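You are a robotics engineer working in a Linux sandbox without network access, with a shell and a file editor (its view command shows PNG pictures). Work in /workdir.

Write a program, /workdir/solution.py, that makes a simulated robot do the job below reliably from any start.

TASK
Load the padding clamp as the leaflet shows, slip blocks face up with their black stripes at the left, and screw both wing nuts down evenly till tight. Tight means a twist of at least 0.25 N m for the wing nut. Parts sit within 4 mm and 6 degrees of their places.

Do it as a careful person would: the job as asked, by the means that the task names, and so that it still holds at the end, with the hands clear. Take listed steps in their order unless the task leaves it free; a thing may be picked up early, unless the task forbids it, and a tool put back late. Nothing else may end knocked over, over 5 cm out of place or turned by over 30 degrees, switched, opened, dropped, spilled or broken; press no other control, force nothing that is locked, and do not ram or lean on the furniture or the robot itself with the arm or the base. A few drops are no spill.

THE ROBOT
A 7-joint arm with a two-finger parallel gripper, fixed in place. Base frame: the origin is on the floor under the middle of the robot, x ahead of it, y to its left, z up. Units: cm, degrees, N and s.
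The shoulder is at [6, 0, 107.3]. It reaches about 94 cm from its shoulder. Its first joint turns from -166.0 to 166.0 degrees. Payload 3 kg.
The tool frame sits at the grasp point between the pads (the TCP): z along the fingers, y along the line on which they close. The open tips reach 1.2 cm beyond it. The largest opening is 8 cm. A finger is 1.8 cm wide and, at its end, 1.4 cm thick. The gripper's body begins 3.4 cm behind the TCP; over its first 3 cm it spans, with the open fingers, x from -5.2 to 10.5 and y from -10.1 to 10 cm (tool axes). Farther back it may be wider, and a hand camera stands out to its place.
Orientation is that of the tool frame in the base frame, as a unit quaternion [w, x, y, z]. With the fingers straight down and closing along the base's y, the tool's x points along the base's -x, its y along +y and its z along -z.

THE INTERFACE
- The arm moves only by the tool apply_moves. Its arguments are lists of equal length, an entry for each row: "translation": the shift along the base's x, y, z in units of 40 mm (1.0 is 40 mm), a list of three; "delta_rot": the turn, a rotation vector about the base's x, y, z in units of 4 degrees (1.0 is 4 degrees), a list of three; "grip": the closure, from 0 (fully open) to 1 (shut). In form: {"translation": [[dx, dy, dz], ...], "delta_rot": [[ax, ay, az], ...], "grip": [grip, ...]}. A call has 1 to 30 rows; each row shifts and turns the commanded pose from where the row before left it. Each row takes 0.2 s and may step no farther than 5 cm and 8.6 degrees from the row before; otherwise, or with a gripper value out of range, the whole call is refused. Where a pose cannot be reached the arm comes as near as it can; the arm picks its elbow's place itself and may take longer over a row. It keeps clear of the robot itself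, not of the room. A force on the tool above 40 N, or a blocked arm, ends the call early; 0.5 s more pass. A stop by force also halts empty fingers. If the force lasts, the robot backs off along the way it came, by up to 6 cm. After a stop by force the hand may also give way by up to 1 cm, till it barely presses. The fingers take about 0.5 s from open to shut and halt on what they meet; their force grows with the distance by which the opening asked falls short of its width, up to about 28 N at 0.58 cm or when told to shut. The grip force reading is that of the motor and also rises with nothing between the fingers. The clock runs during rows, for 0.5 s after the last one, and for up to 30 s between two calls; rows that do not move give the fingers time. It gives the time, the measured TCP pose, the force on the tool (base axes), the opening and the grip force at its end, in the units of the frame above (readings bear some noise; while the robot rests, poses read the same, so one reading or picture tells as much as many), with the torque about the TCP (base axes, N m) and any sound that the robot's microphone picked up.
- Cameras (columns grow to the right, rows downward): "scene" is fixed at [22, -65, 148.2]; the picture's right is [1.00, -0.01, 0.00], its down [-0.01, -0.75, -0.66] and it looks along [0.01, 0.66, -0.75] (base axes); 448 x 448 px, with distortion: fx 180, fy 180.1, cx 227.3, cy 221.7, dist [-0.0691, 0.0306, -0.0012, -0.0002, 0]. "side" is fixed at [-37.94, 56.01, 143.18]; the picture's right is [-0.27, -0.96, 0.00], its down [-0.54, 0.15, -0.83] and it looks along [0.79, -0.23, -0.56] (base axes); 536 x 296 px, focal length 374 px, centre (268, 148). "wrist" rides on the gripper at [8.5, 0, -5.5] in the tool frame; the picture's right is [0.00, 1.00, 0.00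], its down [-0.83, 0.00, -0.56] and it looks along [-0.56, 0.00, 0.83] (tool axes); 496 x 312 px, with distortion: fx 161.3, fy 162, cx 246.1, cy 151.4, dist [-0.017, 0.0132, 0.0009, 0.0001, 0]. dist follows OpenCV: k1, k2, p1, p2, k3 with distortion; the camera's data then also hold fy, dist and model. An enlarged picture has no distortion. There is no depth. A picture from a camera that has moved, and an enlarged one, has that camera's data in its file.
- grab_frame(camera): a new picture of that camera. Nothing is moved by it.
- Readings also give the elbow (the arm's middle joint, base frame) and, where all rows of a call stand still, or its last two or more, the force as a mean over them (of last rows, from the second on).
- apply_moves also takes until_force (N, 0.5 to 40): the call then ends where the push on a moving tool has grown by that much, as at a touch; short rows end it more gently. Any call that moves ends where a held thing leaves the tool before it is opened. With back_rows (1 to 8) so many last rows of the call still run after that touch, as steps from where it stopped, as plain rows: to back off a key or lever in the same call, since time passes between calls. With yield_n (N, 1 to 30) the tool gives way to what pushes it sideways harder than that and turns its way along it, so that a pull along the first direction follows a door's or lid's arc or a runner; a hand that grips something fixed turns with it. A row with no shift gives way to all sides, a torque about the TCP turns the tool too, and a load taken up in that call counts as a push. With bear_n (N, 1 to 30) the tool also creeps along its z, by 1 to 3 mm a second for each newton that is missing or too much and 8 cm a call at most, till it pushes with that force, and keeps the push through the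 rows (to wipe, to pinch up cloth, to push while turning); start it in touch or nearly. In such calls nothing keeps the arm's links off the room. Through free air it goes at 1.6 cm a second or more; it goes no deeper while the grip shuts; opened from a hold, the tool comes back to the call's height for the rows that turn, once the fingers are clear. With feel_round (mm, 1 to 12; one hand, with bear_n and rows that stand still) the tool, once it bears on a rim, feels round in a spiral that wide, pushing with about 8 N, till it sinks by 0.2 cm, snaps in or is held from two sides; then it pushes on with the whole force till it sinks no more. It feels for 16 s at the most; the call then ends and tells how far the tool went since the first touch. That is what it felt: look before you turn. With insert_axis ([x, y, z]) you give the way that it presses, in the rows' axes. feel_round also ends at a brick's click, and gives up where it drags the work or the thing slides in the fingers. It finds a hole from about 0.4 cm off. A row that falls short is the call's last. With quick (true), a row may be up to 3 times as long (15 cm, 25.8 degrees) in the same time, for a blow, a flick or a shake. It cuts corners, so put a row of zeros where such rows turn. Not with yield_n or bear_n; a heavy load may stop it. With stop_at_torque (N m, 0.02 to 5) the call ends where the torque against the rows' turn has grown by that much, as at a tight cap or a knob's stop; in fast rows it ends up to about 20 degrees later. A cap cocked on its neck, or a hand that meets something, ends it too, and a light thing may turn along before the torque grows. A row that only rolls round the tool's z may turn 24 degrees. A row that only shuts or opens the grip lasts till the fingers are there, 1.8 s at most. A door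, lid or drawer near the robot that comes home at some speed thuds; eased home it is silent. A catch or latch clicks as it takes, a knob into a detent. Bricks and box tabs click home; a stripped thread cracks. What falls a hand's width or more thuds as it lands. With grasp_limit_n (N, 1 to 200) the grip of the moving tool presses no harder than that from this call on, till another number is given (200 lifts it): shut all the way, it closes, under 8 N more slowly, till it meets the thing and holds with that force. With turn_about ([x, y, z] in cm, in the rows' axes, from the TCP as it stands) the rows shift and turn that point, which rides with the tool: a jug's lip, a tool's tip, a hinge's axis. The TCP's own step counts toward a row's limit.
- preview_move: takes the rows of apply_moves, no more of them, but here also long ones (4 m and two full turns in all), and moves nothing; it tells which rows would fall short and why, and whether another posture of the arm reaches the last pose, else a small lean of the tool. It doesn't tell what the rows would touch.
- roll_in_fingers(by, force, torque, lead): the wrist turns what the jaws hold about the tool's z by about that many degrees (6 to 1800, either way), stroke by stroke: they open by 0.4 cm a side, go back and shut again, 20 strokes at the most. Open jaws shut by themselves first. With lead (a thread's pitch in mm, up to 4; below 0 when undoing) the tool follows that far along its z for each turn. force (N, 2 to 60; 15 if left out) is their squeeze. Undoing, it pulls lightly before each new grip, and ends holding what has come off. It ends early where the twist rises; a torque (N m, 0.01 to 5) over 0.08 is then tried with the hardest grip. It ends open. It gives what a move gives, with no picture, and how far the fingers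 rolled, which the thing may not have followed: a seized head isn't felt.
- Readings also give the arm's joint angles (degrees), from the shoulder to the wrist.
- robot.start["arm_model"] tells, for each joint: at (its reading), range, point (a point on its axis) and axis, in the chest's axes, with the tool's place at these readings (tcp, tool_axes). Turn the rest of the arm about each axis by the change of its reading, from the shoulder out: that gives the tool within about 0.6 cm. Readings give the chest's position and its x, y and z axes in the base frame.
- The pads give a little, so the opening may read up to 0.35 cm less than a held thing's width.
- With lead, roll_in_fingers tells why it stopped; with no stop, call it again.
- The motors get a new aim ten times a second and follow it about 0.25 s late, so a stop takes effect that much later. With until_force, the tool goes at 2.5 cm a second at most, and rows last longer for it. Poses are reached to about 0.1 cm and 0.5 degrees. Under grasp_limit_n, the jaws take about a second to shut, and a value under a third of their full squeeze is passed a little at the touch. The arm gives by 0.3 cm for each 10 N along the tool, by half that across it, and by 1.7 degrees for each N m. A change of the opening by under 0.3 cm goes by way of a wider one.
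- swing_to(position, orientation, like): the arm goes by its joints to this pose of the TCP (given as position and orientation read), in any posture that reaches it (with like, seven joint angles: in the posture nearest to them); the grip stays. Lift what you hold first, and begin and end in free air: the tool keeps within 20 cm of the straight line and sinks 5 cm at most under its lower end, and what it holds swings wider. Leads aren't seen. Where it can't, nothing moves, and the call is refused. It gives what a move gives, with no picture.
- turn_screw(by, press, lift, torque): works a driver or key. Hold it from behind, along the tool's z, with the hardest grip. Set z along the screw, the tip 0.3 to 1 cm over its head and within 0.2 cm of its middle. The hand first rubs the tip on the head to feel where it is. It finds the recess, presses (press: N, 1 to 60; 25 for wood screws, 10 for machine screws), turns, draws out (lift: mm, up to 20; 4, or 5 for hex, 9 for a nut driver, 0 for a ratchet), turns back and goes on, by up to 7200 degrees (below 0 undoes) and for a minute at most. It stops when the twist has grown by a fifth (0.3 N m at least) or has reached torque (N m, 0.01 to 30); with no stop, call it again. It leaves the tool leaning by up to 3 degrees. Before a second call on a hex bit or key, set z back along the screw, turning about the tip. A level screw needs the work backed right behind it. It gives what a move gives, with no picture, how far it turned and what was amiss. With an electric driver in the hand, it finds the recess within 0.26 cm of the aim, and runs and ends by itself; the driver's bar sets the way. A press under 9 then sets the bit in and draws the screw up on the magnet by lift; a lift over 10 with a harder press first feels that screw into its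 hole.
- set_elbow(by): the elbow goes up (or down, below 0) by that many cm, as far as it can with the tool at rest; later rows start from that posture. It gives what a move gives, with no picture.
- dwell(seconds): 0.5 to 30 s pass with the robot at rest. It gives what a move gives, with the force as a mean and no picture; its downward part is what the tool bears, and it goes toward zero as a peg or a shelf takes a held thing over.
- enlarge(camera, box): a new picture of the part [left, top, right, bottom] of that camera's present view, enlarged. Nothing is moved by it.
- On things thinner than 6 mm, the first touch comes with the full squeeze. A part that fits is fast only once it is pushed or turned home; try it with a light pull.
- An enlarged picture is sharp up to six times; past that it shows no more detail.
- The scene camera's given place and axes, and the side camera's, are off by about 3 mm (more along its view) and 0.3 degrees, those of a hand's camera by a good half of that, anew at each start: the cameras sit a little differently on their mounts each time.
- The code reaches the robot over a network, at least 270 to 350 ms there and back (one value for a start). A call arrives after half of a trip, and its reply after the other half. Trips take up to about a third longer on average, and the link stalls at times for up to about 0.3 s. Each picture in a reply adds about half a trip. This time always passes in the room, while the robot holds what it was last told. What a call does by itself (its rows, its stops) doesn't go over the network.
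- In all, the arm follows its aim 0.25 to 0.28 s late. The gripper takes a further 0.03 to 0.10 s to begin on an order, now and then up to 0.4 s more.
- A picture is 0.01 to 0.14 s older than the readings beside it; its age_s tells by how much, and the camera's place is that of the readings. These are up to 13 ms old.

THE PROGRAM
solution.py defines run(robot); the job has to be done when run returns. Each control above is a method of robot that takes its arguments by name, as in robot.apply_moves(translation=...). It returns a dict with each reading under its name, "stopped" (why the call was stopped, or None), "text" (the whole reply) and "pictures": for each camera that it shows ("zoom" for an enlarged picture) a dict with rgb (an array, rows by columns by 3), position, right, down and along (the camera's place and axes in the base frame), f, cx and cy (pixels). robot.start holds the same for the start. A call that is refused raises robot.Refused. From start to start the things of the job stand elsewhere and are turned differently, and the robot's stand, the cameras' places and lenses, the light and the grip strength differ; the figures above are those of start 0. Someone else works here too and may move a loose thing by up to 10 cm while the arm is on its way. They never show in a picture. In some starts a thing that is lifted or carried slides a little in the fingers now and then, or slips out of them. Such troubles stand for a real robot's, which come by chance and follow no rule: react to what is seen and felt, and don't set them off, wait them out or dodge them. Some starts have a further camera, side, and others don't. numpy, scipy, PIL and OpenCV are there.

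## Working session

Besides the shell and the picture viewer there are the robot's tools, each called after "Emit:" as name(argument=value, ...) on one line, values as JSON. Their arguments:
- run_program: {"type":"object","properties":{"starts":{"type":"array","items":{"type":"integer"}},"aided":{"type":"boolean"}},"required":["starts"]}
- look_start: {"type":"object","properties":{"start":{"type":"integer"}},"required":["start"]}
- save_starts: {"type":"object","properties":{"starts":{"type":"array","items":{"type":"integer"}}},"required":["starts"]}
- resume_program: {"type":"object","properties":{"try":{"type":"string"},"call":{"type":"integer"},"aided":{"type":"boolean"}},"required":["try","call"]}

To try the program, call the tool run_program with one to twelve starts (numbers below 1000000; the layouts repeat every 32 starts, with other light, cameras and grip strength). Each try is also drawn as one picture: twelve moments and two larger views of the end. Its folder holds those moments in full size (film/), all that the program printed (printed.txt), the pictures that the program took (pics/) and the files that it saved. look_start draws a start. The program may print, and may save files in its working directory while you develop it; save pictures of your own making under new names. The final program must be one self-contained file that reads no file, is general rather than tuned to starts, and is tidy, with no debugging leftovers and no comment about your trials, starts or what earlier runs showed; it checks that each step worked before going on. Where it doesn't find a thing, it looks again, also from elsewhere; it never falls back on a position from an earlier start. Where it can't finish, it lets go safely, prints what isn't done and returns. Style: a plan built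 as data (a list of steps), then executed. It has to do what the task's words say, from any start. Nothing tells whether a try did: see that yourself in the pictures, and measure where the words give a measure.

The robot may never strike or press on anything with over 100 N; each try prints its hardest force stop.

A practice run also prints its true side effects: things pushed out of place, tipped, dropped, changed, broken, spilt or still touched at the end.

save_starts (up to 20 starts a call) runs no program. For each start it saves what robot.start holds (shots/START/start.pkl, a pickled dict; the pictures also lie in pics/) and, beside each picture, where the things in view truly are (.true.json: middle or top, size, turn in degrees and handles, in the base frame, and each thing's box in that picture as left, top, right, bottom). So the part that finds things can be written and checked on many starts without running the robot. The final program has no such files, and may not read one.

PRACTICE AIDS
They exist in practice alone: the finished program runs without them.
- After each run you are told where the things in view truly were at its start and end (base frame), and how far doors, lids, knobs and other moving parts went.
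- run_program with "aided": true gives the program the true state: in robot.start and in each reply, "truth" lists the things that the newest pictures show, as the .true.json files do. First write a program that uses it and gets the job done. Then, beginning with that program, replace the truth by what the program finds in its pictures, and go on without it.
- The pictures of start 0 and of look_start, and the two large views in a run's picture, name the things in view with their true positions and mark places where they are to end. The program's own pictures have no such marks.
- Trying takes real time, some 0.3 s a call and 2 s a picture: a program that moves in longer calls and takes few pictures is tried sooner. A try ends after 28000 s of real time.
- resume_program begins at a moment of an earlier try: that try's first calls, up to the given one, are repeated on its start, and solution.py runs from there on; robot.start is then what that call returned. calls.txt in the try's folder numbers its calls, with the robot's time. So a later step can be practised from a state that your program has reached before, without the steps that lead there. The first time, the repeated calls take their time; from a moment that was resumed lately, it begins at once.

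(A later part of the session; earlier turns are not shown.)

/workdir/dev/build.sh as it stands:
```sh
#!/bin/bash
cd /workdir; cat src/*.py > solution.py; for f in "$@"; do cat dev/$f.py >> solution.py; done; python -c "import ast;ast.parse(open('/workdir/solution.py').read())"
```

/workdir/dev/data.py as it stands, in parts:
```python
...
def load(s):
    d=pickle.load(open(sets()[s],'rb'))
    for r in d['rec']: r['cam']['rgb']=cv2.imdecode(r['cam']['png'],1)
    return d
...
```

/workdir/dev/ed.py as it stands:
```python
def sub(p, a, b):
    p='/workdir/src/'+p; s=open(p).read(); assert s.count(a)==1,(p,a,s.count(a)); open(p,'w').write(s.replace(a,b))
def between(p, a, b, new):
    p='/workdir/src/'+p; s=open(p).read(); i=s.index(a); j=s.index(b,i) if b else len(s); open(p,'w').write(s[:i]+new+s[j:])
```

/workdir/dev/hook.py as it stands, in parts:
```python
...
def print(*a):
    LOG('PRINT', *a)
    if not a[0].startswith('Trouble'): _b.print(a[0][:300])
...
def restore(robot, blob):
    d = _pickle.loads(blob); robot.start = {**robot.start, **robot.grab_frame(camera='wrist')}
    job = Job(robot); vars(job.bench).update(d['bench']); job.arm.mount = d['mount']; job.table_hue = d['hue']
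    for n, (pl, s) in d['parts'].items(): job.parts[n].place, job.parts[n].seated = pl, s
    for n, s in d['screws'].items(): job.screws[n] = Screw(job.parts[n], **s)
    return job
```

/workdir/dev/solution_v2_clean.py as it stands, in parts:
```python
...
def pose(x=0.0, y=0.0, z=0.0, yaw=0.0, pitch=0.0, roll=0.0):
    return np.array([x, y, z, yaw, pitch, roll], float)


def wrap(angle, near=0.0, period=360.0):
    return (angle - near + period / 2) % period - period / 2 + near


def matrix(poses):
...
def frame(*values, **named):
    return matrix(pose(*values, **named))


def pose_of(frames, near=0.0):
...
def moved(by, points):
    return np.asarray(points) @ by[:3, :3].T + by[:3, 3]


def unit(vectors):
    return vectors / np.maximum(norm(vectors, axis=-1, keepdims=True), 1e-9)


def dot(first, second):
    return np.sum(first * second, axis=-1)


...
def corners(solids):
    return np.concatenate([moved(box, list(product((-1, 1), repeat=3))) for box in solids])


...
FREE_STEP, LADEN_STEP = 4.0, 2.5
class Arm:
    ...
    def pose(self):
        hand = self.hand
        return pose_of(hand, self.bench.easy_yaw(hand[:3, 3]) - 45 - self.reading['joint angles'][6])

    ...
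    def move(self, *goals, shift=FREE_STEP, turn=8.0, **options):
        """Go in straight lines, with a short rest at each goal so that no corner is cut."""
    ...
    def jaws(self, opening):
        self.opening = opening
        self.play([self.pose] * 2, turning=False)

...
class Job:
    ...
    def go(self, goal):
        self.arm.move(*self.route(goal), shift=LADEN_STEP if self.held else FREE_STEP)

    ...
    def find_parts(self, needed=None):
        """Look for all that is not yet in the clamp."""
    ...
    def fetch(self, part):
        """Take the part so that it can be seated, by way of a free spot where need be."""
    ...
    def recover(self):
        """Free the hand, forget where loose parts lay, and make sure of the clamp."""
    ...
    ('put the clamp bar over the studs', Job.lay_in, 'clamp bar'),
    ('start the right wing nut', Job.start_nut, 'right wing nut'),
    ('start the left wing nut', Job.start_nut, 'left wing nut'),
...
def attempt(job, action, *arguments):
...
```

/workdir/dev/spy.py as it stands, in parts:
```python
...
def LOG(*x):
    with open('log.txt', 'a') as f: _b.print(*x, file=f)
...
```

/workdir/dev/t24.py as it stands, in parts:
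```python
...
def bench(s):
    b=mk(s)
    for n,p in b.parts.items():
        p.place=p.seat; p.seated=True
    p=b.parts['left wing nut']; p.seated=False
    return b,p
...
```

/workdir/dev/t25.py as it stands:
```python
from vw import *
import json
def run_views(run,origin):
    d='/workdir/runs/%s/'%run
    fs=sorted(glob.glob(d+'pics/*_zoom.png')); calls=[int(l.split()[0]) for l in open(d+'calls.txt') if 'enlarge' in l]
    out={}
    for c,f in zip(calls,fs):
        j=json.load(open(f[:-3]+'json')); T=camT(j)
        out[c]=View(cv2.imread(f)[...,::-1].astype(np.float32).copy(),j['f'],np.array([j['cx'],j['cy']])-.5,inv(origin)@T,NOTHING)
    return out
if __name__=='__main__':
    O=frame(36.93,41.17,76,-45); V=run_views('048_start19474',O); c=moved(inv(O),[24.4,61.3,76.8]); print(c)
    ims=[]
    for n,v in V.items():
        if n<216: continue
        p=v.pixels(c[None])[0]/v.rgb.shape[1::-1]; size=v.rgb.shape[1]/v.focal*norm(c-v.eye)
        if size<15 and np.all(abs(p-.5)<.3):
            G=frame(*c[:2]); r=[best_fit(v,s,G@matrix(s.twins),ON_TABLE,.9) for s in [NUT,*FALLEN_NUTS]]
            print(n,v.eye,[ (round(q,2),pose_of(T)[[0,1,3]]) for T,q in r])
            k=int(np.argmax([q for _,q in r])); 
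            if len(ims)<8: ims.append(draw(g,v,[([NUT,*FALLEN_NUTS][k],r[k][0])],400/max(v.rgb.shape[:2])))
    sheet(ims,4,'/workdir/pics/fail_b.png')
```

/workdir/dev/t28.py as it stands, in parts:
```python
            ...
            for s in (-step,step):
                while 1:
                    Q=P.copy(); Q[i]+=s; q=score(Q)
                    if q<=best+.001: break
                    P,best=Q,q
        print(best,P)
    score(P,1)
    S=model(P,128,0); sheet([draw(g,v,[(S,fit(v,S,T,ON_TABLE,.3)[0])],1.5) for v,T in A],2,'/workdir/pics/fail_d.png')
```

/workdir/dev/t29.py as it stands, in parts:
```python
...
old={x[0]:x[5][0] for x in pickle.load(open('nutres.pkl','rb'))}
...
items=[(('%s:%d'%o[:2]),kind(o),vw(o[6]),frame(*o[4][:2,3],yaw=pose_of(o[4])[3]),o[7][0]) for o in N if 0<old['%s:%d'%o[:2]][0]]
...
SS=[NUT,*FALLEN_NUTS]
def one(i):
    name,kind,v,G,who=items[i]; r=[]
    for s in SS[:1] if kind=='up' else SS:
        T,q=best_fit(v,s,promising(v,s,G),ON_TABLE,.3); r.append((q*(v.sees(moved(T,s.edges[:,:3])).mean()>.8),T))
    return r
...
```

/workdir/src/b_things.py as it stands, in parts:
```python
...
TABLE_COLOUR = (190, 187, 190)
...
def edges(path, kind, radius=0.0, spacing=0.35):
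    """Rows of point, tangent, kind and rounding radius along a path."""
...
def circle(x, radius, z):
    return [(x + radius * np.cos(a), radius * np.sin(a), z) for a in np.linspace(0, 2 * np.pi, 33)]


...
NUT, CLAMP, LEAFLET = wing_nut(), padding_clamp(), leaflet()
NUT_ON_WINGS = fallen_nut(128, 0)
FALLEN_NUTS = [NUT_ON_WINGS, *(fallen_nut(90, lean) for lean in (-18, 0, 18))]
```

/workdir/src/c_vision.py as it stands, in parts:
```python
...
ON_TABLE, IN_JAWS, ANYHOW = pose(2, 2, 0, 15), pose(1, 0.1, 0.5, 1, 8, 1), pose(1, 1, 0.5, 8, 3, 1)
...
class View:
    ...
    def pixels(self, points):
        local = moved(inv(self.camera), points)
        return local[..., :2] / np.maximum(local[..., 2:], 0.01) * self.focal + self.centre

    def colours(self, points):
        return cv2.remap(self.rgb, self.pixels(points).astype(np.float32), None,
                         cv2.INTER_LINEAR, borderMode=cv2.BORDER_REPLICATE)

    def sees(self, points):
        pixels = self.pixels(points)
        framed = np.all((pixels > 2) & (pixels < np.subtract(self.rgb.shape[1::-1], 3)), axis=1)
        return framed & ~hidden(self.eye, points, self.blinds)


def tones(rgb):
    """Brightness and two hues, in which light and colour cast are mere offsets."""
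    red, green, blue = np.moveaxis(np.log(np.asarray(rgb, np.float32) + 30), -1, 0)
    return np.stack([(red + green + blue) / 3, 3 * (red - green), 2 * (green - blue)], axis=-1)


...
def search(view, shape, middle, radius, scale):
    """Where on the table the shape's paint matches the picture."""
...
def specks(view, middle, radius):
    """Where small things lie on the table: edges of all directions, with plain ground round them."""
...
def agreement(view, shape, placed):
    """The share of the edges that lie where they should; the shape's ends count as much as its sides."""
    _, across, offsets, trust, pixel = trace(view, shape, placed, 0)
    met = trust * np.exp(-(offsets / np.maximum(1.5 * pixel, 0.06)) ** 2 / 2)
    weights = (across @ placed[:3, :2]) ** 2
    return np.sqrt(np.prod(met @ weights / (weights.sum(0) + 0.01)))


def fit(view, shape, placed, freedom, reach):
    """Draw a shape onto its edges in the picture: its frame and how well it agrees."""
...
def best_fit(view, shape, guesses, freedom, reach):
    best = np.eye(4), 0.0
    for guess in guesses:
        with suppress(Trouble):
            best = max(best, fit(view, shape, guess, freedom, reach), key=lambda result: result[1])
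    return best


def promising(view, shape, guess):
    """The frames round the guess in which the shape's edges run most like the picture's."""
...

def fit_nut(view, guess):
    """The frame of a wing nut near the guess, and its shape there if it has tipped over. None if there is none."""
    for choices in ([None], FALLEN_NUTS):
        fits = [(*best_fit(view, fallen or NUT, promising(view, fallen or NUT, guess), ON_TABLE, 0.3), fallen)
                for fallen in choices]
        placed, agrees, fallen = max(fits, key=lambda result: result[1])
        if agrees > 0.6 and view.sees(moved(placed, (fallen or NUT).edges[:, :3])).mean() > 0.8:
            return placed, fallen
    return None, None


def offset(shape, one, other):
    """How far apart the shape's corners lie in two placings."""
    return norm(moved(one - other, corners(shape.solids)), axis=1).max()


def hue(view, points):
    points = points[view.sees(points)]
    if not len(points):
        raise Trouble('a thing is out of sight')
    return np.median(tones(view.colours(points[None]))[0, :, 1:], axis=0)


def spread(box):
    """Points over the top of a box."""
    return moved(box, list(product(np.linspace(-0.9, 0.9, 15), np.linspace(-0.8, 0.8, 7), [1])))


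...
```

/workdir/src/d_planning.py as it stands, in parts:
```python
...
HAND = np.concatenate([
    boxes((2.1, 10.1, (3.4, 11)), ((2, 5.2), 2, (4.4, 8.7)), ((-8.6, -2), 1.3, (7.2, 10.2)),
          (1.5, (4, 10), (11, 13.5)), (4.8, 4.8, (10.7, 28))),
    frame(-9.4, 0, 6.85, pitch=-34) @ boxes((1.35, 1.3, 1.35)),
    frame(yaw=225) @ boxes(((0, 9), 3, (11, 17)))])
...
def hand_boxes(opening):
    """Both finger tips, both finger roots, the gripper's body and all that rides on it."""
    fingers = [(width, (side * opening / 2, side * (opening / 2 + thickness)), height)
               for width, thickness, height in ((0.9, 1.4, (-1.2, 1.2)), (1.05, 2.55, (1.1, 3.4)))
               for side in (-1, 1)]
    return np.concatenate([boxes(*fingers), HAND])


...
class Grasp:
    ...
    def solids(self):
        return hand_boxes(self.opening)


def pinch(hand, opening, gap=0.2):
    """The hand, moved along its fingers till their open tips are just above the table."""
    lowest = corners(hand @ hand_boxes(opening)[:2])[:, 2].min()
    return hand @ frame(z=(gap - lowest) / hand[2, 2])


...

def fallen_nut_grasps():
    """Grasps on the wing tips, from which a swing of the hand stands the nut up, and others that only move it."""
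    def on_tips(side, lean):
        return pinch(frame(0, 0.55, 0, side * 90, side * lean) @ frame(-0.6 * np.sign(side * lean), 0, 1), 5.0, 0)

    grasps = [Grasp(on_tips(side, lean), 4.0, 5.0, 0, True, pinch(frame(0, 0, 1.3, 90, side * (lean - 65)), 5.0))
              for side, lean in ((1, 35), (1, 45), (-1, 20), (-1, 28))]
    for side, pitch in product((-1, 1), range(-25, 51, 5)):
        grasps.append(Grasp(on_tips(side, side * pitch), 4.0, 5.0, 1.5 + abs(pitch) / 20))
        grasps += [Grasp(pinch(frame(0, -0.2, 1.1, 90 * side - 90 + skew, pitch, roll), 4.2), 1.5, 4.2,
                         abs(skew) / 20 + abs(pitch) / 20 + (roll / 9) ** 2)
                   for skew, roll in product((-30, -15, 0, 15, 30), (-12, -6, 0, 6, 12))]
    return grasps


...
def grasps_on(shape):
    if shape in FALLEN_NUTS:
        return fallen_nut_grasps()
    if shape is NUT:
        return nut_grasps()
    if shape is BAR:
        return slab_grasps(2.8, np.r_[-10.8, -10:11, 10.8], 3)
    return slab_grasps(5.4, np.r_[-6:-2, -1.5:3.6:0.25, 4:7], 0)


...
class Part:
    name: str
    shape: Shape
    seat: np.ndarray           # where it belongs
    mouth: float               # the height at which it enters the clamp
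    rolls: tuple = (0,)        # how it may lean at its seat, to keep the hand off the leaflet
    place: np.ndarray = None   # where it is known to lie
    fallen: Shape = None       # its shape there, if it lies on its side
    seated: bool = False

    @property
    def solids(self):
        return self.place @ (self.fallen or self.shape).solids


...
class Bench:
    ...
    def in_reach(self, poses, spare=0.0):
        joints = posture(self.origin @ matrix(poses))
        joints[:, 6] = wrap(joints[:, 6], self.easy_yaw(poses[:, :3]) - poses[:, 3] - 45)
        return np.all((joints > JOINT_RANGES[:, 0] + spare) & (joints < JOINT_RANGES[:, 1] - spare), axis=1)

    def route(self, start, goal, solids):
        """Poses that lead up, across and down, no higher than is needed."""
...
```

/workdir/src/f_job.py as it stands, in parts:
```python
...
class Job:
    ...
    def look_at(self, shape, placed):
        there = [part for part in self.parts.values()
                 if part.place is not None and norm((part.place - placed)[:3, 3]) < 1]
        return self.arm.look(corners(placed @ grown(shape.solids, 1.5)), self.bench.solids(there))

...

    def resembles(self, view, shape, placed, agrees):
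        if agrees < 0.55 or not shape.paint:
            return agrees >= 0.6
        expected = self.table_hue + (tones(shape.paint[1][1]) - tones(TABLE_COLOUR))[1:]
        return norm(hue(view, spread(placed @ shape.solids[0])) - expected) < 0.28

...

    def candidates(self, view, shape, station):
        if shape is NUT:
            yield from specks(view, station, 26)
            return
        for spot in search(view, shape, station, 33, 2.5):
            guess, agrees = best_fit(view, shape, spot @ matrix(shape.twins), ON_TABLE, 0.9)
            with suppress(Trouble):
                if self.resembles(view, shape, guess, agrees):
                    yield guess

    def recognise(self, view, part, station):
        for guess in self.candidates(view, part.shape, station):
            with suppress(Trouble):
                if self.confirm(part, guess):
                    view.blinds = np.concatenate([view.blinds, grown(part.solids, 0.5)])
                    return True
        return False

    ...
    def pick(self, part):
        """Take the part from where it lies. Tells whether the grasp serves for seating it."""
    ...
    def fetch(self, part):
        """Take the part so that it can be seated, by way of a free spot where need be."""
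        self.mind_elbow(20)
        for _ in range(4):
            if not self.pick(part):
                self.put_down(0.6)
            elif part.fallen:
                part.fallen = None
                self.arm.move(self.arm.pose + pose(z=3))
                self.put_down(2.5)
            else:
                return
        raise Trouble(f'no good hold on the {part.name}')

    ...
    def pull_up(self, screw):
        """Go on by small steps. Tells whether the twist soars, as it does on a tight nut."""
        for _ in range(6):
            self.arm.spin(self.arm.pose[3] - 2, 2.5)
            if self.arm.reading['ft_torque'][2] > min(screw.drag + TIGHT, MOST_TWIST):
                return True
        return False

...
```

View /workdir/pics/fail_f.png

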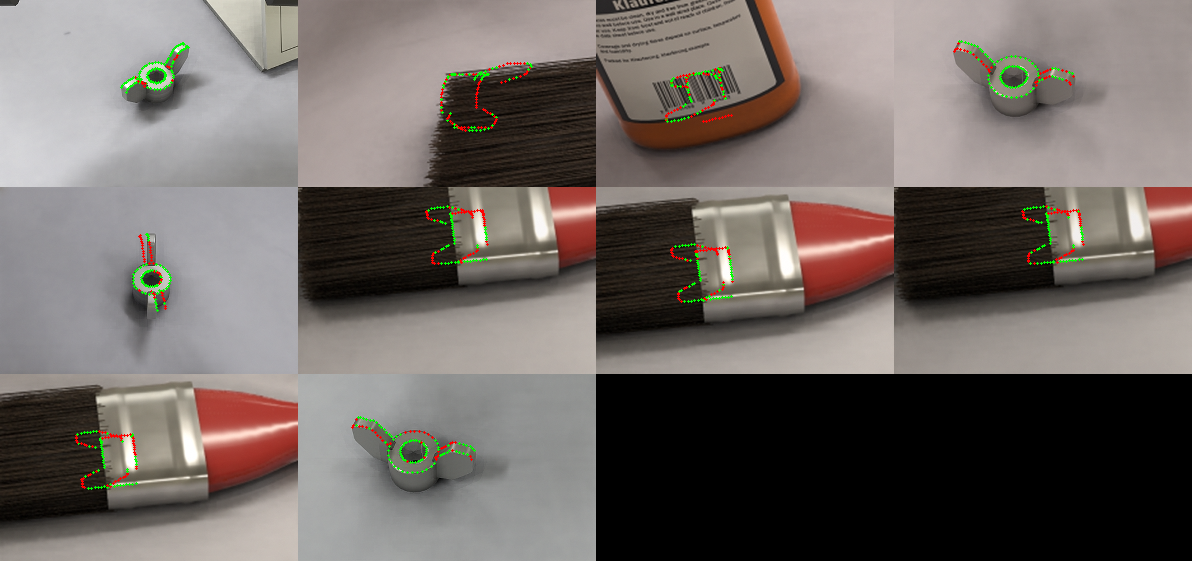

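```bash
cd /workdir/dev && cat > t31.py <<'EOF'
from t29 import *
def align(view,shape,T,blur=.05,soft=20):
    pixel = moved(inv(view.camera), T[:3, 3])[2] / view.focal
    slopes = np.dstack(np.gradient(cv2.GaussianBlur(view.rgb.mean(2), (0, 0), blur / pixel))[::-1])
    slopes /= norm(slopes, axis=2, keepdims=True) + soft * pixel
    points = moved(T, shape.edges[:, :3]); across = unit(np.cross(points - view.eye, shape.edges[:, 3:6] @ T[:3, :3].T))
    on, beside = (view.pixels(points + (shape.edges[:, 7:] + step) * across) for step in (0, 0.01))
    met = cv2.remap(slopes, np.float32(on[None]), None, cv2.INTER_NEAREST)
    return np.mean(2 * dot(met, unit(beside - on)) ** 2 - dot(met, met))
def two(i):
    name,kind,v,G,who=items[i]; r=one(i); k=int(np.argmax([a[0] for a in r])); q,T=r[k]; s=SS[k]
    if q<.4: return None
    try: ch=np.mean([agreement(v,s,T@frame(x,y)) for x,y in product((-.3,.3),repeat=2)])
    except Trouble: ch=1
    return [q,align(v,s,T),align(v,s,T,.04,8),q-ch]
if __name__=='__main__':
    cv2.setNumThreads(1)
    R=mp.Pool(2).map(two,range(len(items)),1)
    for k in ('up','side','wings','neg'):
        A=np.array([r for r,it in zip(R,items) if r and it[1]==k and not (k=='neg' and it[4]!='recognise')]); print(k,len(A)); print(np.percentile(A,[0,2,50,98,100],axis=0).T)
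        if k=='neg': print(A[A[:,0]>.5])
    it=[x for x in items if x[0]=='039_start68:45'][0]
    for P in promising(it[2],NUT,it[3]): print(pose_of(P)[[0,1,3]],[ (pose_of(T)[3].round(),q.round(2)) for T,q in (fit(it[2],NUT,P,ON_TABLE,w) for w in (.3,.5,.9))])
EOF
time OMP_NUM_THREADS=1 OPENBLAS_NUM_THREADS=1 python t31.py | sed 's/np.float64//g'
```

```text
up 384
[[0.67 0.72 0.83 0.92 0.94]
 [0.36 0.46 0.63 0.75 0.78]
 [0.44 0.53 0.68 0.79 0.81]
 [0.4  0.49 0.62 0.68 0.7 ]]
side 6
[[0.69 0.7  0.82 0.87 0.87]
 [0.5  0.5  0.58 0.79 0.79]
 [0.59 0.59 0.68 0.85 0.85]
 [0.6  0.6  0.66 0.72 0.72]]
wings 10
[[0.66 0.66 0.76 0.79 0.79]
 [0.49 0.49 0.54 0.57 0.57]
 [0.58 0.58 0.64 0.66 0.66]
 [0.53 0.53 0.62 0.64 0.64]]
neg 11
[[0.4  0.41 0.55 0.69 0.71]
 [0.26 0.26 0.27 0.43 0.43]
 [0.26 0.26 0.29 0.51 0.51]
 [0.23 0.23 0.3  0.47 0.47]]
[[0.55 0.27 0.34 0.25]
 [0.71 0.26 0.27 0.27]
 [0.6  0.43 0.51 0.47]
 [0.62 0.39 0.46 0.45]
 [0.59 0.41 0.49 0.47]
 [0.61 0.41 0.47 0.47]]
[-39.37  -4.38 101.55] [((108.0), (0.56)), ((110.0), (0.56)), ((147.0), (0.91))]
[-39.37  -4.38  -6.45] [((-14.0), (0.66)), ((-22.0), (0.72)), ((-33.0), (0.9))]
[-39.37  -4.38 110.55] [((112.0), (0.58)), ((121.0), (0.58)), ((147.0), (0.9))]
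[-39.37  -4.38   2.55] [((-11.0), (0.64)), ((-14.0), (0.66)), ((-33.0), (0.9))]
[-39.37  -4.38 -15.45] [((-22.0), (0.72)), ((-22.0), (0.72)), ((-33.0), (0.9))]
[-39.48  -4.54 119.55] [((121.0), (0.58)), ((127.0), (0.64)), ((147.0), (0.9))]
[-39.37  -4.38 128.55] [((136.0), (0.7)), ((147.0), (0.9)), ((147.0), (0.9))]
[-39.37  -4.38 -24.45] [((-22.0), (0.72)), ((-33.0), (0.9)), ((-33.0), (0.9))]
real	3m32.482s
user	6m50.344s
sys	0m5.864s
```

```bash
cd /workdir/dev && sed -i 's/promising(v,s,G),ON_TABLE,.3)/promising(v,s,G),ON_TABLE,.9)/' t29.py && cat > t31.py <<'EOF'
from t29 import *
def two(i):
    name,kind,v,G,who=items[i]; r=one(i); k=int(np.argmax([a[0] for a in r])); q,T=r[k]
    return q,k,T
if __name__=='__main__':
    cv2.setNumThreads(1)
    R=mp.Pool(2).map(two,range(len(items)),1); pickle.dump(R,open('nutres2.pkl','wb'))
EOF
OMP_NUM_THREADS=1 OPENBLAS_NUM_THREADS=1 python t31.py; cat > t32.py <<'EOF'
from t29 import *
R=pickle.load(open('nutres2.pkl','rb')); F={}; U=[]
for it,(q,k,T) in zip(items,R):
    if q<.45: continue
    v=it[2]; s=SS[k]
    body=tones(v.colours(moved(T@s.solids[1],list(product(np.linspace(-.85,.85,25),[0],(-.15,0,.15))))[None]))[0]
    ring=tones(v.colours(moved(T,circle(0,3,0))[None]))[0]
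    kind='up' if k==0 and q>.6 else it[1]
    if it[1]=='up': o=old[it[0]]; p=pose_of(T); U.append([q-o[0],norm((p-o[2])[:2]),abs(wrap(p[3]-o[2][3],0,180))])
    F.setdefault(kind,[]).append([q,body[:,0].std(),np.mean(abs(np.diff(body[1::3,0]))),np.median(body[:,0])-np.median(ring[:,0]),norm(ring.std(0)),np.median(norm(ring-np.median(ring,0),axis=1))])
for k,A in F.items(): print(k,len(A)); print(np.percentile(A,[0,50,98,100],axis=0).T if k!='neg' else np.array(A))
print(np.percentile(U,[0,2,50,98,100],axis=0).T)
EOF
python t32.py
```

```text
up 387
[[ 0.67  0.83  0.92  0.94]
 [ 0.13  0.34  0.49  0.54]
 [ 0.08  0.18  0.27  0.3 ]
 [-0.68 -0.48 -0.23 -0.13]
 [ 0.02  0.07  0.2   0.33]
 [ 0.01  0.03  0.17  0.23]]
side 6
[[ 0.69  0.82  0.87  0.88]
 [ 0.17  0.28  0.49  0.49]
 [ 0.08  0.12  0.15  0.15]
 [-0.55 -0.3  -0.1  -0.1 ]
 [ 0.03  0.05  0.09  0.09]
 [ 0.02  0.02  0.03  0.03]]
neg 7
[[ 0.53  0.17  0.16 -0.92  0.57  0.32]
 [ 0.73  0.26  0.13 -0.16  0.55  0.21]
 [ 0.47  0.46  0.16 -0.14  0.23  0.03]
 [ 0.6   0.34  0.1  -0.4   0.49  0.38]
 [ 0.61  0.37  0.13 -0.56  0.48  0.34]
 [ 0.59  0.33  0.09 -0.4   0.48  0.39]
 [ 0.61  0.34  0.08 -0.42  0.48  0.37]]
wings 10
[[ 0.66  0.76  0.79  0.79]
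 [ 0.07  0.11  0.15  0.15]
 [ 0.05  0.06  0.08  0.08]
 [-0.46 -0.39 -0.31 -0.31]
 [ 0.08  0.09  0.15  0.17]
 [ 0.03  0.04  0.06  0.06]]
[[-0.01 -0.   -0.    0.    0.01]
 [ 0.    0.    0.    0.    0.01]
 [ 0.    0.    0.02  0.37  1.  ]]
```

```bash
cd /workdir/dev && cat > e.py <<'EOF'
from ed import *
between('c_vision.py','def fit_nut(view, guess):','def offset(','''def lies_bare(view, placed):
    """Whether there is plain ground round a small thing."""
    ring = moved(placed, circle(0, 3, 0))
    ring = ring[view.sees(ring)]
    return len(ring) > 8 and norm(tones(view.colours(ring[None]))[0].std(0)) < 0.38


def fit_nut(view, guess):
    """The frame of the wing nut near the guess, if there is one, and its shape there, if it has tipped over."""
    for shapes in ([NUT], FALLEN_NUTS):
        fits = [(*best_fit(view, shape, promising(view, shape, guess), ON_TABLE, 0.9), shape) for shape in shapes]
        placed, agrees, shape = max(fits, key=lambda result: result[1])
        if agrees > 0.6 and view.sees(moved(placed, shape.edges[:, :3])).mean() > 0.8:
            if shape is NUT:
                return placed, None
            if lies_bare(view, placed):
                return placed, shape
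    return None, None


''')
between('f_job.py','    def resembles(','    def candidates(','''    def fit_slab(self, view, shape, guess, freedom, reach):
        """The frame of the slab near the guess, if one of its shape and colour is there."""
        placed, agrees = best_fit(view, shape, guess @ matrix(shape.twins), freedom, reach)
        expected = self.table_hue + (tones(shape.paint[1][1]) - tones(TABLE_COLOUR))[1:]
        with suppress(Trouble):
            if agrees >= 0.55 and norm(hue(view, spread(placed @ shape.solids[0])) - expected) < 0.28:
                return placed
        return None

    def confirm(self, part, guess, freedom=ON_TABLE):
        """Look closely where a part should be, and note how it lies. Tells whether it is there."""
        view = self.look_at(part.shape, guess)
        if part.shape is NUT:
            part.place, part.fallen = fit_nut(view, guess)
        else:
            part.place = self.fit_slab(view, part.shape, guess, freedom, 0.6)
        if part.place is not None and dot(part.place[:3, 0], guess[:3, 0]) < 0:
            part.place = part.place @ frame(yaw=(part.fallen or part.shape).period)
        return part.place is not None

''')
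between('f_job.py','    def candidates(','    def recognise(','''    def candidates(self, view, shape, station):
        if shape is NUT:
            return specks(view, station, 26)
        fits = (self.fit_slab(view, shape, spot, ON_TABLE, 0.9) for spot in search(view, shape, station, 33, 2.5))
        return (placed for placed in fits if placed is not None)

''')
sub('d_planning.py','''def fallen_nut_grasps():
    """Grasps on the wing tips, from which a swing of the hand stands the nut up, and others that only move it."""''',
'''def fallen_nut_grasps(swing):
    """Grasps on the wing tips, from which that swing of the hand tips the nut back, and others that only move it."""''')
sub('d_planning.py','side * (lean - 65)','side * (lean - swing)')
sub('d_planning.py','return fallen_nut_grasps()','return fallen_nut_grasps(44 if shape is NUT_ON_WINGS else 65)')
sub('d_planning.py','if it lies on its side','if it has tipped over')
sub('f_job.py','''        for _ in range(4):
            if not self.pick(part):''','''        for _ in range(6):
            if not self.pick(part):''')
EOF
python e.py; cat x4.py | head -30; python res.py 049_start19474 170; python - <<'EOF'
from t9 import *
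for s in FALLEN_NUTS[:2]:
    for gr in grasps_on(s):
        if gr.exact: print(pose_of(gr.hand),pose_of(gr.hold),[round(corners(H@hand_boxes(5.0))[:,2].min(),2) for H in (gr.hand,gr.hold)],[round(corners(H@HAND)[:,2].min(),2) for H in (gr.hand,gr.hold)], 'tips in hand',moved(inv(gr.hand)@s.solids[1],[[1,0,.37],[-1,0,.37]]).round(2).tolist())
EOF
```

```text
def _run(robot):
    job = restore(robot, _STATE); arm = job.arm
    for s, side, tq in zip(job.screws.values(), (0, 90), (0.8, 0.5)):
        st = job.fork(s); w = wrap(s.wings, job.bench.easy_yaw(st[:3]), 180); arm.jaws(FORK_OPEN); arm.spin(wrap(w + 5 + side, job.bench.easy_yaw(st[:3]), 180), 20)
        arm.reading = robot.roll_in_fingers(by=180, force=25, torque=tq, lead=1.25); _b.print(arm.reading['text'][:260].replace('\n', ' '), arm.reading['stopped'])
        arm.jaws(FORK_OPEN); arm.move(pose(*st[:3], w), turn=8); arm.jaws(FORK)
        out = []; [arm.spin(w + 34, 2, stop_at_torque=2) for _ in range(2)]
        for k in range(20):
            arm.spin(arm.pose[3] + 1, 2.5); t = robot.dwell(seconds=0.5)['ft_torque'][2]
            out.append('%.0f:%.2f' % (arm.pose[3] - w, t))
        _b.print(s.nut.name, ' '.join(out))
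        arm.jaws(FORK_OPEN)
[0, 4, 14, 33, 52, 70, 88, 109, 128, 158, 175, 204, 413, 433] 158
[-0.   0.9  1.5 90.  35.  -0. ] [-0.  -0.   1.5 90.  -9.   0. ] [np.float64(0.0), np.float64(0.2)] [np.float64(2.12), np.float64(4.56)] tips in hand [[0.18, -2.07, -1.08], [0.18, 2.07, -1.08]]
[ 0.   1.2  1.5 90.  45.   0. ] [ 0.   0.   1.4 90.   1.   0. ] [np.float64(0.0), np.float64(0.2)] [np.float64(0.92), np.float64(4.78)] tips in hand [[0.13, -2.07, -1.24], [0.13, 2.07, -1.24]]
[ -0.    0.4   1.4 -90.  -20.    0. ] [ 0.   0.2  1.7 90.  24.   0. ] [np.float64(0.0), np.float64(0.2)] [np.float64(2.77), np.float64(3.57)] tips in hand [[-0.28, 2.07, -0.88], [-0.28, -2.07, -0.88]]
[ -0.    0.7   1.5 -90.  -28.    0. ] [ 0.   0.1  1.6 90.  16.   0. ] [np.float64(0.0), np.float64(0.2)] [np.float64(1.29), np.float64(4.29)] tips in hand [[-0.23, 2.07, -0.98], [-0.23, -2.07, -0.98]]
[-0.   0.9  1.5 90.  35.  -0. ] [ -0.   -0.2   1.7  90.  -30.    0. ] [np.float64(0.0), np.float64(0.2)] [np.float64(2.12), np.float64(1.12)] tips in hand [[-0.35, -1.97, -0.2], [0.38, 1.97, -1.24]]
[ 0.   1.2  1.5 90.  45.   0. ] [ -0.   -0.1   1.6  90.  -20.   -0. ] [np.float64(0.0), np.float64(0.2)] [np.float64(0.92), np.float64(2.97)] tips in hand [[-0.55, -1.97, -0.47], [0.36, 1.97, -1.37]]
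[ -0.    0.4   1.4 -90.  -20.    0. ] [ 0.   0.4  1.7 90.  45.   0. ] [np.float64(0.0), np.float64(0.2)] [np.float64(2.77), np.float64(1.12)] tips in hand [[0.0, 1.97, 0.11], [-0.43, -1.97, -1.09]]
[ -0.    0.7   1.5 -90.  -28.    0. ] [ 0.   0.3  1.7 90.  37.   0. ] [np.float64(0.0), np.float64(0.2)] [np.float64(1.29), np.float64(2.08)] tips in hand [[0.19, 1.97, -0.04], [-0.41, -1.97, -1.17]]
```

```bash
cd /workdir/dev && cat > e.py <<'EOF'
from ed import *
sub('d_planning.py','''        return pinch(frame(0, 0.55, 0, side * 90, side * lean) @ frame(-0.6 * np.sign(side * lean), 0, 1), 5.0, 0)
''','''        low_corner = np.clip(side * lean / 33, -0.6, 0.6)
        return pinch(frame(0, 0.5, 0, side * 90, side * lean) @ frame(-low_corner, 0, 1), 5.0, 0)
''')
sub('d_planning.py','((1, 35), (1, 45), (-1, 20), (-1, 28))]','((1, swing - 30), (1, swing - 20), (-1, swing - 45), (-1, swing / 2 - 4))]')
EOF
python e.py
cat > x5.py <<'EOF'
def _run(robot):
    job = restore(robot, _STATE); arm = job.arm; rng = np.random.default_rng(_SEED); nut = job.parts['right wing nut']
    def get(job):
        if nut.place is None: job.find_parts(nut)
        for other in job.bench.loose:
            if other.shape is NUT and other.place[1, 3] < nut.place[1, 3]:
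                nut.place, nut.fallen, other.place, other.fallen = other.place, other.fallen, nut.place, nut.fallen
        _b.print('  found', pose_of(nut.place)[[0, 1, 3]].round(), [None, *FALLEN_NUTS].index(nut.fallen), end='')
        job.fetch(nut)
    attempt(job, get)
    for k in range(_COUNT):
        at = pose(rng.uniform(-31, -24), rng.uniform(-4, 0), rng.uniform(5, 8), rng.uniform(0, 180), rng.uniform(40, 55))
        try: job.go(at)
        except Trouble: continue
        arm.jaws(8); job.held = None; job.recover(); t = robot.t; LOG('PRINT drop', k)
        ok = attempt(job, get); _b.print(' ->', ok, 'grasp', pose_of(job.grasp.hand)[3:].round(), '%.0fs' % (robot.t - t))
        if not ok: break
EOF
echo "_SEED, _COUNT = 1, 10" > par.py; ./build.sh spy hook state par x5
```

```text
(no output)
```

Emit:
resume_program(try="049_start19474", call=158, aided=true)

```text
start 19474: the program ran to its end; ended at 698 s after 183 calls; force stops 0; side effects: wing nut is still touched; picture: runs/050_start19474/film.png
truly, at the start (base frame, cm): yellow slip block middle [16.1, 61.0, 76.8], turned 149.0 degrees; pink slip block middle [15.6, 47.2, 76.8], turned -46.0 degrees; white slip block middle [51.1, 14.5, 76.8], turned -42.0 degrees; green slip block middle [53.8, 25.6, 76.8], turned -58.0 degrees; plywood pressing board middle [70.8, 19.4, 76.8], turned -141.0 degrees; brown clamp bar middle [34.1, 27.8, 76.7], turned -35.0 degrees; wing nut middle [26.9, 69.2, 77.0], turned 45.0 degrees; wing nut middle [15.7, 75.5, 77.0], turned 122.0 degrees; padding clamp middle [36.9, 41.2, 81.9], turned -45.0 degrees; leaflet middle [48.8, 53.1, 89.3], turned -45.0 degrees
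truly, at the end (base frame, cm): yellow slip block middle [36.9, 41.3, 78.4], turned -45.0 degrees; pink slip block middle [36.9, 41.2, 80.0], turned -45.0 degrees; white slip block middle [36.9, 41.3, 81.6], turned -45.0 degrees; green slip block middle [36.9, 41.2, 83.2], turned -45.0 degrees; plywood pressing board middle [37.0, 41.1, 84.8], turned 135.0 degrees; brown clamp bar middle [36.9, 41.3, 86.3], turned -45.0 degrees; wing nut middle [26.9, 69.2, 77.0], turned 45.0 degrees; wing nut middle [14.3, 59.6, 77.1], turned -18.0 degrees; padding clamp middle [36.9, 41.2, 81.9], turned -45.0 degrees; brown tape roll middle [22.5, 92.8, 78.1], turned 135.0 degrees; square white offcut middle [20.2, 93.4, 76.0], its own corners [[29.1, 92.6, 76.0], [21.2, 102.3, 76.0], [11.2, 94.2, 76.0], [19.1, 84.5, 76.0]], 100% lying open; leaflet middle [48.8, 53.1, 89.3], turned -45.0 degrees; black plastic knob middle [14.0, 101.2, 76.7], turned 135.0 degrees; white booklet parcel middle [41.4, 91.3, 79.2], turned 133.0 degrees; white booklet parcel middle [42.9, 92.6, 85.6], turned 137.0 degrees
  found [-39.   9. -13.] 0  found [-26.  -0.  80.] 0 -> True grasp [ 0. -0.  0.] 24s
  found [-28.  -2. -82.] 0 -> True grasp [ 0. -0.  0.] 26s
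  found [-24.  -3. -40.] 0 -> True grasp [ 0. -0.  0.] 28s
  found [-29.  -5.  35.] 0 -> True grasp [ 0. -0.  0.] 23s
  found [-24.  -3.  -2.] 0 -> True grasp [-180.   -0.    0.] 24s
  found [-26.  -5. -42.] 0 -> True grasp [ 0. -0.  0.] 29s
  found [-25.  -5.  82.] 0 -> True grasp [ 0. -0.  0.] 25s
  found [-29.  -3.  28.] 0 -> True grasp [ 0. -0.  0.] 23s
```

```bash
cd /workdir/dev && python - <<'EOF'
s=open('x5.py').read()
i=s.index('        at = pose'); j=s.index('        arm.jaws(8); job.held')
s=s[:i]+'''        while 1:
            tilt = rng.uniform(62, 95); tips = abs(wrap(pose_of(job.grasp.hand)[3], 0, 180)) > 45
            at = pose(rng.uniform(-31, -24), rng.uniform(-3, 1), rng.uniform(7, 9) if tips else 13, rng.uniform(0, 300), min(tilt, 88) * tips, tilt * (not tips) * rng.choice([-1, 1]))
            if not job.bench.in_reach(at[None], 15)[0]: continue
            try: r = job.route(at)
            except Trouble: continue
            if np.max(r, axis=0)[2] < 20: break
        back = arm.pose + pose(z=6); arm.move(*r); arm.jaws(8); job.held = None; arm.move(*r[-2::-1])
'''+s[j:]
open('x5.py','w').write(s)
EOF
./build.sh spy hook state par x5
```

```text
(no output)
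```

Emit:
resume_program(try="049_start19474", call=158, aided=true)

```text
start 19474: the program ran to its end; ended at 353 s after 9 calls; force stops 0; side effects: none; picture: runs/051_start19474/film.png
truly, at the start (base frame, cm): yellow slip block middle [16.1, 61.0, 76.8], turned 149.0 degrees; pink slip block middle [15.6, 47.2, 76.8], turned -46.0 degrees; white slip block middle [51.1, 14.5, 76.8], turned -42.0 degrees; green slip block middle [53.8, 25.6, 76.8], turned -58.0 degrees; plywood pressing board middle [70.8, 19.4, 76.8], turned -141.0 degrees; brown clamp bar middle [34.1, 27.8, 76.7], turned -35.0 degrees; wing nut middle [26.9, 69.2, 77.0], turned 45.0 degrees; wing nut middle [15.7, 75.5, 77.0], turned 122.0 degrees; padding clamp middle [36.9, 41.2, 81.9], turned -45.0 degrees; leaflet middle [48.8, 53.1, 89.3], turned -45.0 degrees
truly, at the end (base frame, cm): yellow slip block middle [36.9, 41.3, 78.4], turned -45.0 degrees; pink slip block middle [36.9, 41.2, 80.0], turned -45.0 degrees; white slip block middle [36.9, 41.3, 81.6], turned -45.0 degrees; green slip block middle [36.9, 41.2, 83.2], turned -45.0 degrees; plywood pressing board middle [37.0, 41.1, 84.8], turned 135.0 degrees; brown clamp bar middle [36.9, 41.3, 86.3], turned -45.0 degrees; wing nut middle [26.9, 69.2, 77.0], turned 45.0 degrees; wing nut middle [10.7, 68.3, 76.9], turned 145.0 degrees; brown tape roll middle [22.5, 92.8, 78.1], turned 135.0 degrees; square white offcut middle [20.2, 93.4, 76.0], its own corners [[29.1, 92.6, 76.0], [21.2, 102.3, 76.0], [11.2, 94.2, 76.0], [19.1, 84.5, 76.0]], 100% lying open; black plastic knob middle [14.0, 101.2, 76.7], turned 135.0 degrees; padding clamp middle [36.9, 41.2, 81.9], turned -45.0 degrees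; white booklet parcel middle [41.4, 91.3, 79.2], turned 133.0 degrees; white booklet parcel middle [41.5, 89.3, 97.7], turned 131.0 degrees; leaflet middle [48.8, 53.1, 89.3], turned -45.0 degrees; white booklet parcel middle [42.9, 92.6, 85.6], turned 137.0 degrees
  found [-39.   9. -13.] 0CRASH
```

```bash
cd /workdir && tail -22 runs/051_start19474/log.txt | cut -c1-200
```

```text
   #9 stopped in row 16: the held thing left the tool; the commanded pose is  [-0.4, 0.0, 0.1]
Traceback (most recent call last):
  File "solution.py", line 1408, in run
    try: _run(r)
         ~~~~^^^
  File "solution.py", line 1449, in _run
    back = arm.pose + pose(z=6); arm.move(*r); arm.jaws(8); job.held = None; arm.move(*r[-2::-1])
                                 ~~~~~~~~^^^^
  File "solution.py", line 846, in move
    stopped = self.play(poses[1:-1], turning, **options)
  File "solution.py", line 836, in play
    raise Trouble(stop)
<run_path>.Trouble: stopped in row 16: the held thing left the tool; the commanded pose is now the measured one

PRINT CRASH               ~~~~~~~~^^^^
  File "solution.py", line 846, in move
    stopped = self.play(poses[1:-1], turning, **options)
  File "solution.py", line 836, in play
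    raise Trouble(stop)
<run_path>.Trouble: stopped in row 16: the held thing left the tool; the commanded pose is now the measured one

end 9 352.7 cpu 2
```

```bash
cd /workdir/dev && ls ../runs | tail -3 && python - <<'EOF'
s=open('x5.py').read()
a="        back = arm.pose + pose(z=6); arm.move(*r); arm.jaws(8); job.held = None; arm.move(*r[-2::-1])\n"
if a in s:
    s=s.replace(a,"        with suppress(Trouble): arm.move(*r, shift=LADEN_STEP)\n        arm.jaws(8); job.held = None; arm.move(arm.pose + pose(z=5), pose(*arm.pose[:2], 20, arm.pose[3]))\n")
    open('x5.py','w').write(s)
print(s)
EOF
./build.sh spy hook state par x5
```

```text
049_start19474
050_start19474
051_start19474
def _run(robot):
    job = restore(robot, _STATE); arm = job.arm; rng = np.random.default_rng(_SEED); nut = job.parts['right wing nut']
    def get(job):
        if nut.place is None: job.find_parts(nut)
        for other in job.bench.loose:
            if other.shape is NUT and other.place[1, 3] < nut.place[1, 3]:
                nut.place, nut.fallen, other.place, other.fallen = other.place, other.fallen, nut.place, nut.fallen
        _b.print('  found', pose_of(nut.place)[[0, 1, 3]].round(), [None, *FALLEN_NUTS].index(nut.fallen), end='')
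        job.fetch(nut)
    attempt(job, get)
    for k in range(_COUNT):
        while 1:
            tilt = rng.uniform(62, 95); tips = abs(wrap(pose_of(job.grasp.hand)[3], 0, 180)) > 45
            at = pose(rng.uniform(-31, -24), rng.uniform(-3, 1), rng.uniform(7, 9) if tips else 13, rng.uniform(0, 300), min(tilt, 88) * tips, tilt * (not tips) * rng.choice([-1, 1]))
            if not job.bench.in_reach(at[None], 15)[0]: continue
            try: r = job.route(at)
            except Trouble: continue
            if np.max(r, axis=0)[2] < 20: break
        with suppress(Trouble): arm.move(*r, shift=LADEN_STEP)
        arm.jaws(8); job.held = None; arm.move(arm.pose + pose(z=5), pose(*arm.pose[:2], 20, arm.pose[3]))
        arm.jaws(8); job.held = None; job.recover(); t = robot.t; LOG('PRINT drop', k)
        ok = attempt(job, get); _b.print(' ->', ok, 'grasp', pose_of(job.grasp.hand)[3:].round(), '%.0fs' % (robot.t - t))
        if not ok: break
```

Emit:
resume_program(try="049_start19474", call=158, aided=true)

```text
start 19474: the program ran to its end; ended at 2230 s after 914 calls; force stops 1, the hardest at 40 N; side effects: wing nut on the floor; picture: runs/052_start19474/film.png
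truly, at the start (base frame, cm): yellow slip block middle [16.1, 61.0, 76.8], turned 149.0 degrees; pink slip block middle [15.6, 47.2, 76.8], turned -46.0 degrees; white slip block middle [51.1, 14.5, 76.8], turned -42.0 degrees; green slip block middle [53.8, 25.6, 76.8], turned -58.0 degrees; plywood pressing board middle [70.8, 19.4, 76.8], turned -141.0 degrees; brown clamp bar middle [34.1, 27.8, 76.7], turned -35.0 degrees; wing nut middle [26.9, 69.2, 77.0], turned 45.0 degrees; wing nut middle [15.7, 75.5, 77.0], turned 122.0 degrees; padding clamp middle [36.9, 41.2, 81.9], turned -45.0 degrees; leaflet middle [48.8, 53.1, 89.3], turned -45.0 degrees
truly, at the end (base frame, cm): yellow slip block middle [36.9, 41.3, 78.4], turned -45.0 degrees; pink slip block middle [36.9, 41.2, 80.0], turned -45.0 degrees; white slip block middle [36.9, 41.3, 81.6], turned -45.0 degrees; green slip block middle [36.9, 41.2, 83.2], turned -45.0 degrees; plywood pressing board middle [37.0, 41.1, 84.8], turned 135.0 degrees; brown clamp bar middle [36.9, 41.3, 86.3], turned -45.0 degrees; wing nut middle [26.9, 69.2, 77.0], turned 45.0 degrees; wing nut middle [-81.6, 120.7, 0.9], turned 131.0 degrees; leaflet middle [48.8, 53.1, 89.3], turned -45.0 degrees; padding clamp middle [36.9, 41.2, 81.9], turned -45.0 degrees; red wrapped booklet pack middle [59.7, 67.3, 98.1], turned 135.0 degrees; red wrapped booklet pack middle [59.8, 67.5, 94.7], turned 135.0 degrees
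  found [-39.   9. -13.] 0  found [-28.  -1. 136.] 2  found [-29.  -1. 136.] 2 -> True grasp [ 0. -0.  0.] 101s
  found [ -25.  -10. -172.] 4  found [ -25.  -10. -172.] 4  found [-24.  -9.  33.] 0 -> True grasp [ 0. -0.  0.] 117s
  found [ -24.   -0. -111.] 2 -> True grasp [ 0. -0.  0.] 88s
  found [-28.  -4.  20.] 4 -> True grasp [ 0. -0.  0.] 52s
  found [-28.   2.  63.] 1  found [-28.  -2.  63.] 2 -> True grasp [ 0. -0.  0.] 122s
  found [ -24.   -5. -128.] 4 -> True grasp [ 0. -0.  0.] 57s
  found [ -39.   -4. -125.] 1 -> True grasp [-180.   -0.    0.] 105s
  found [-22.   2. -16.] 2 -> False grasp [90. 45.  0.] 1013s
```

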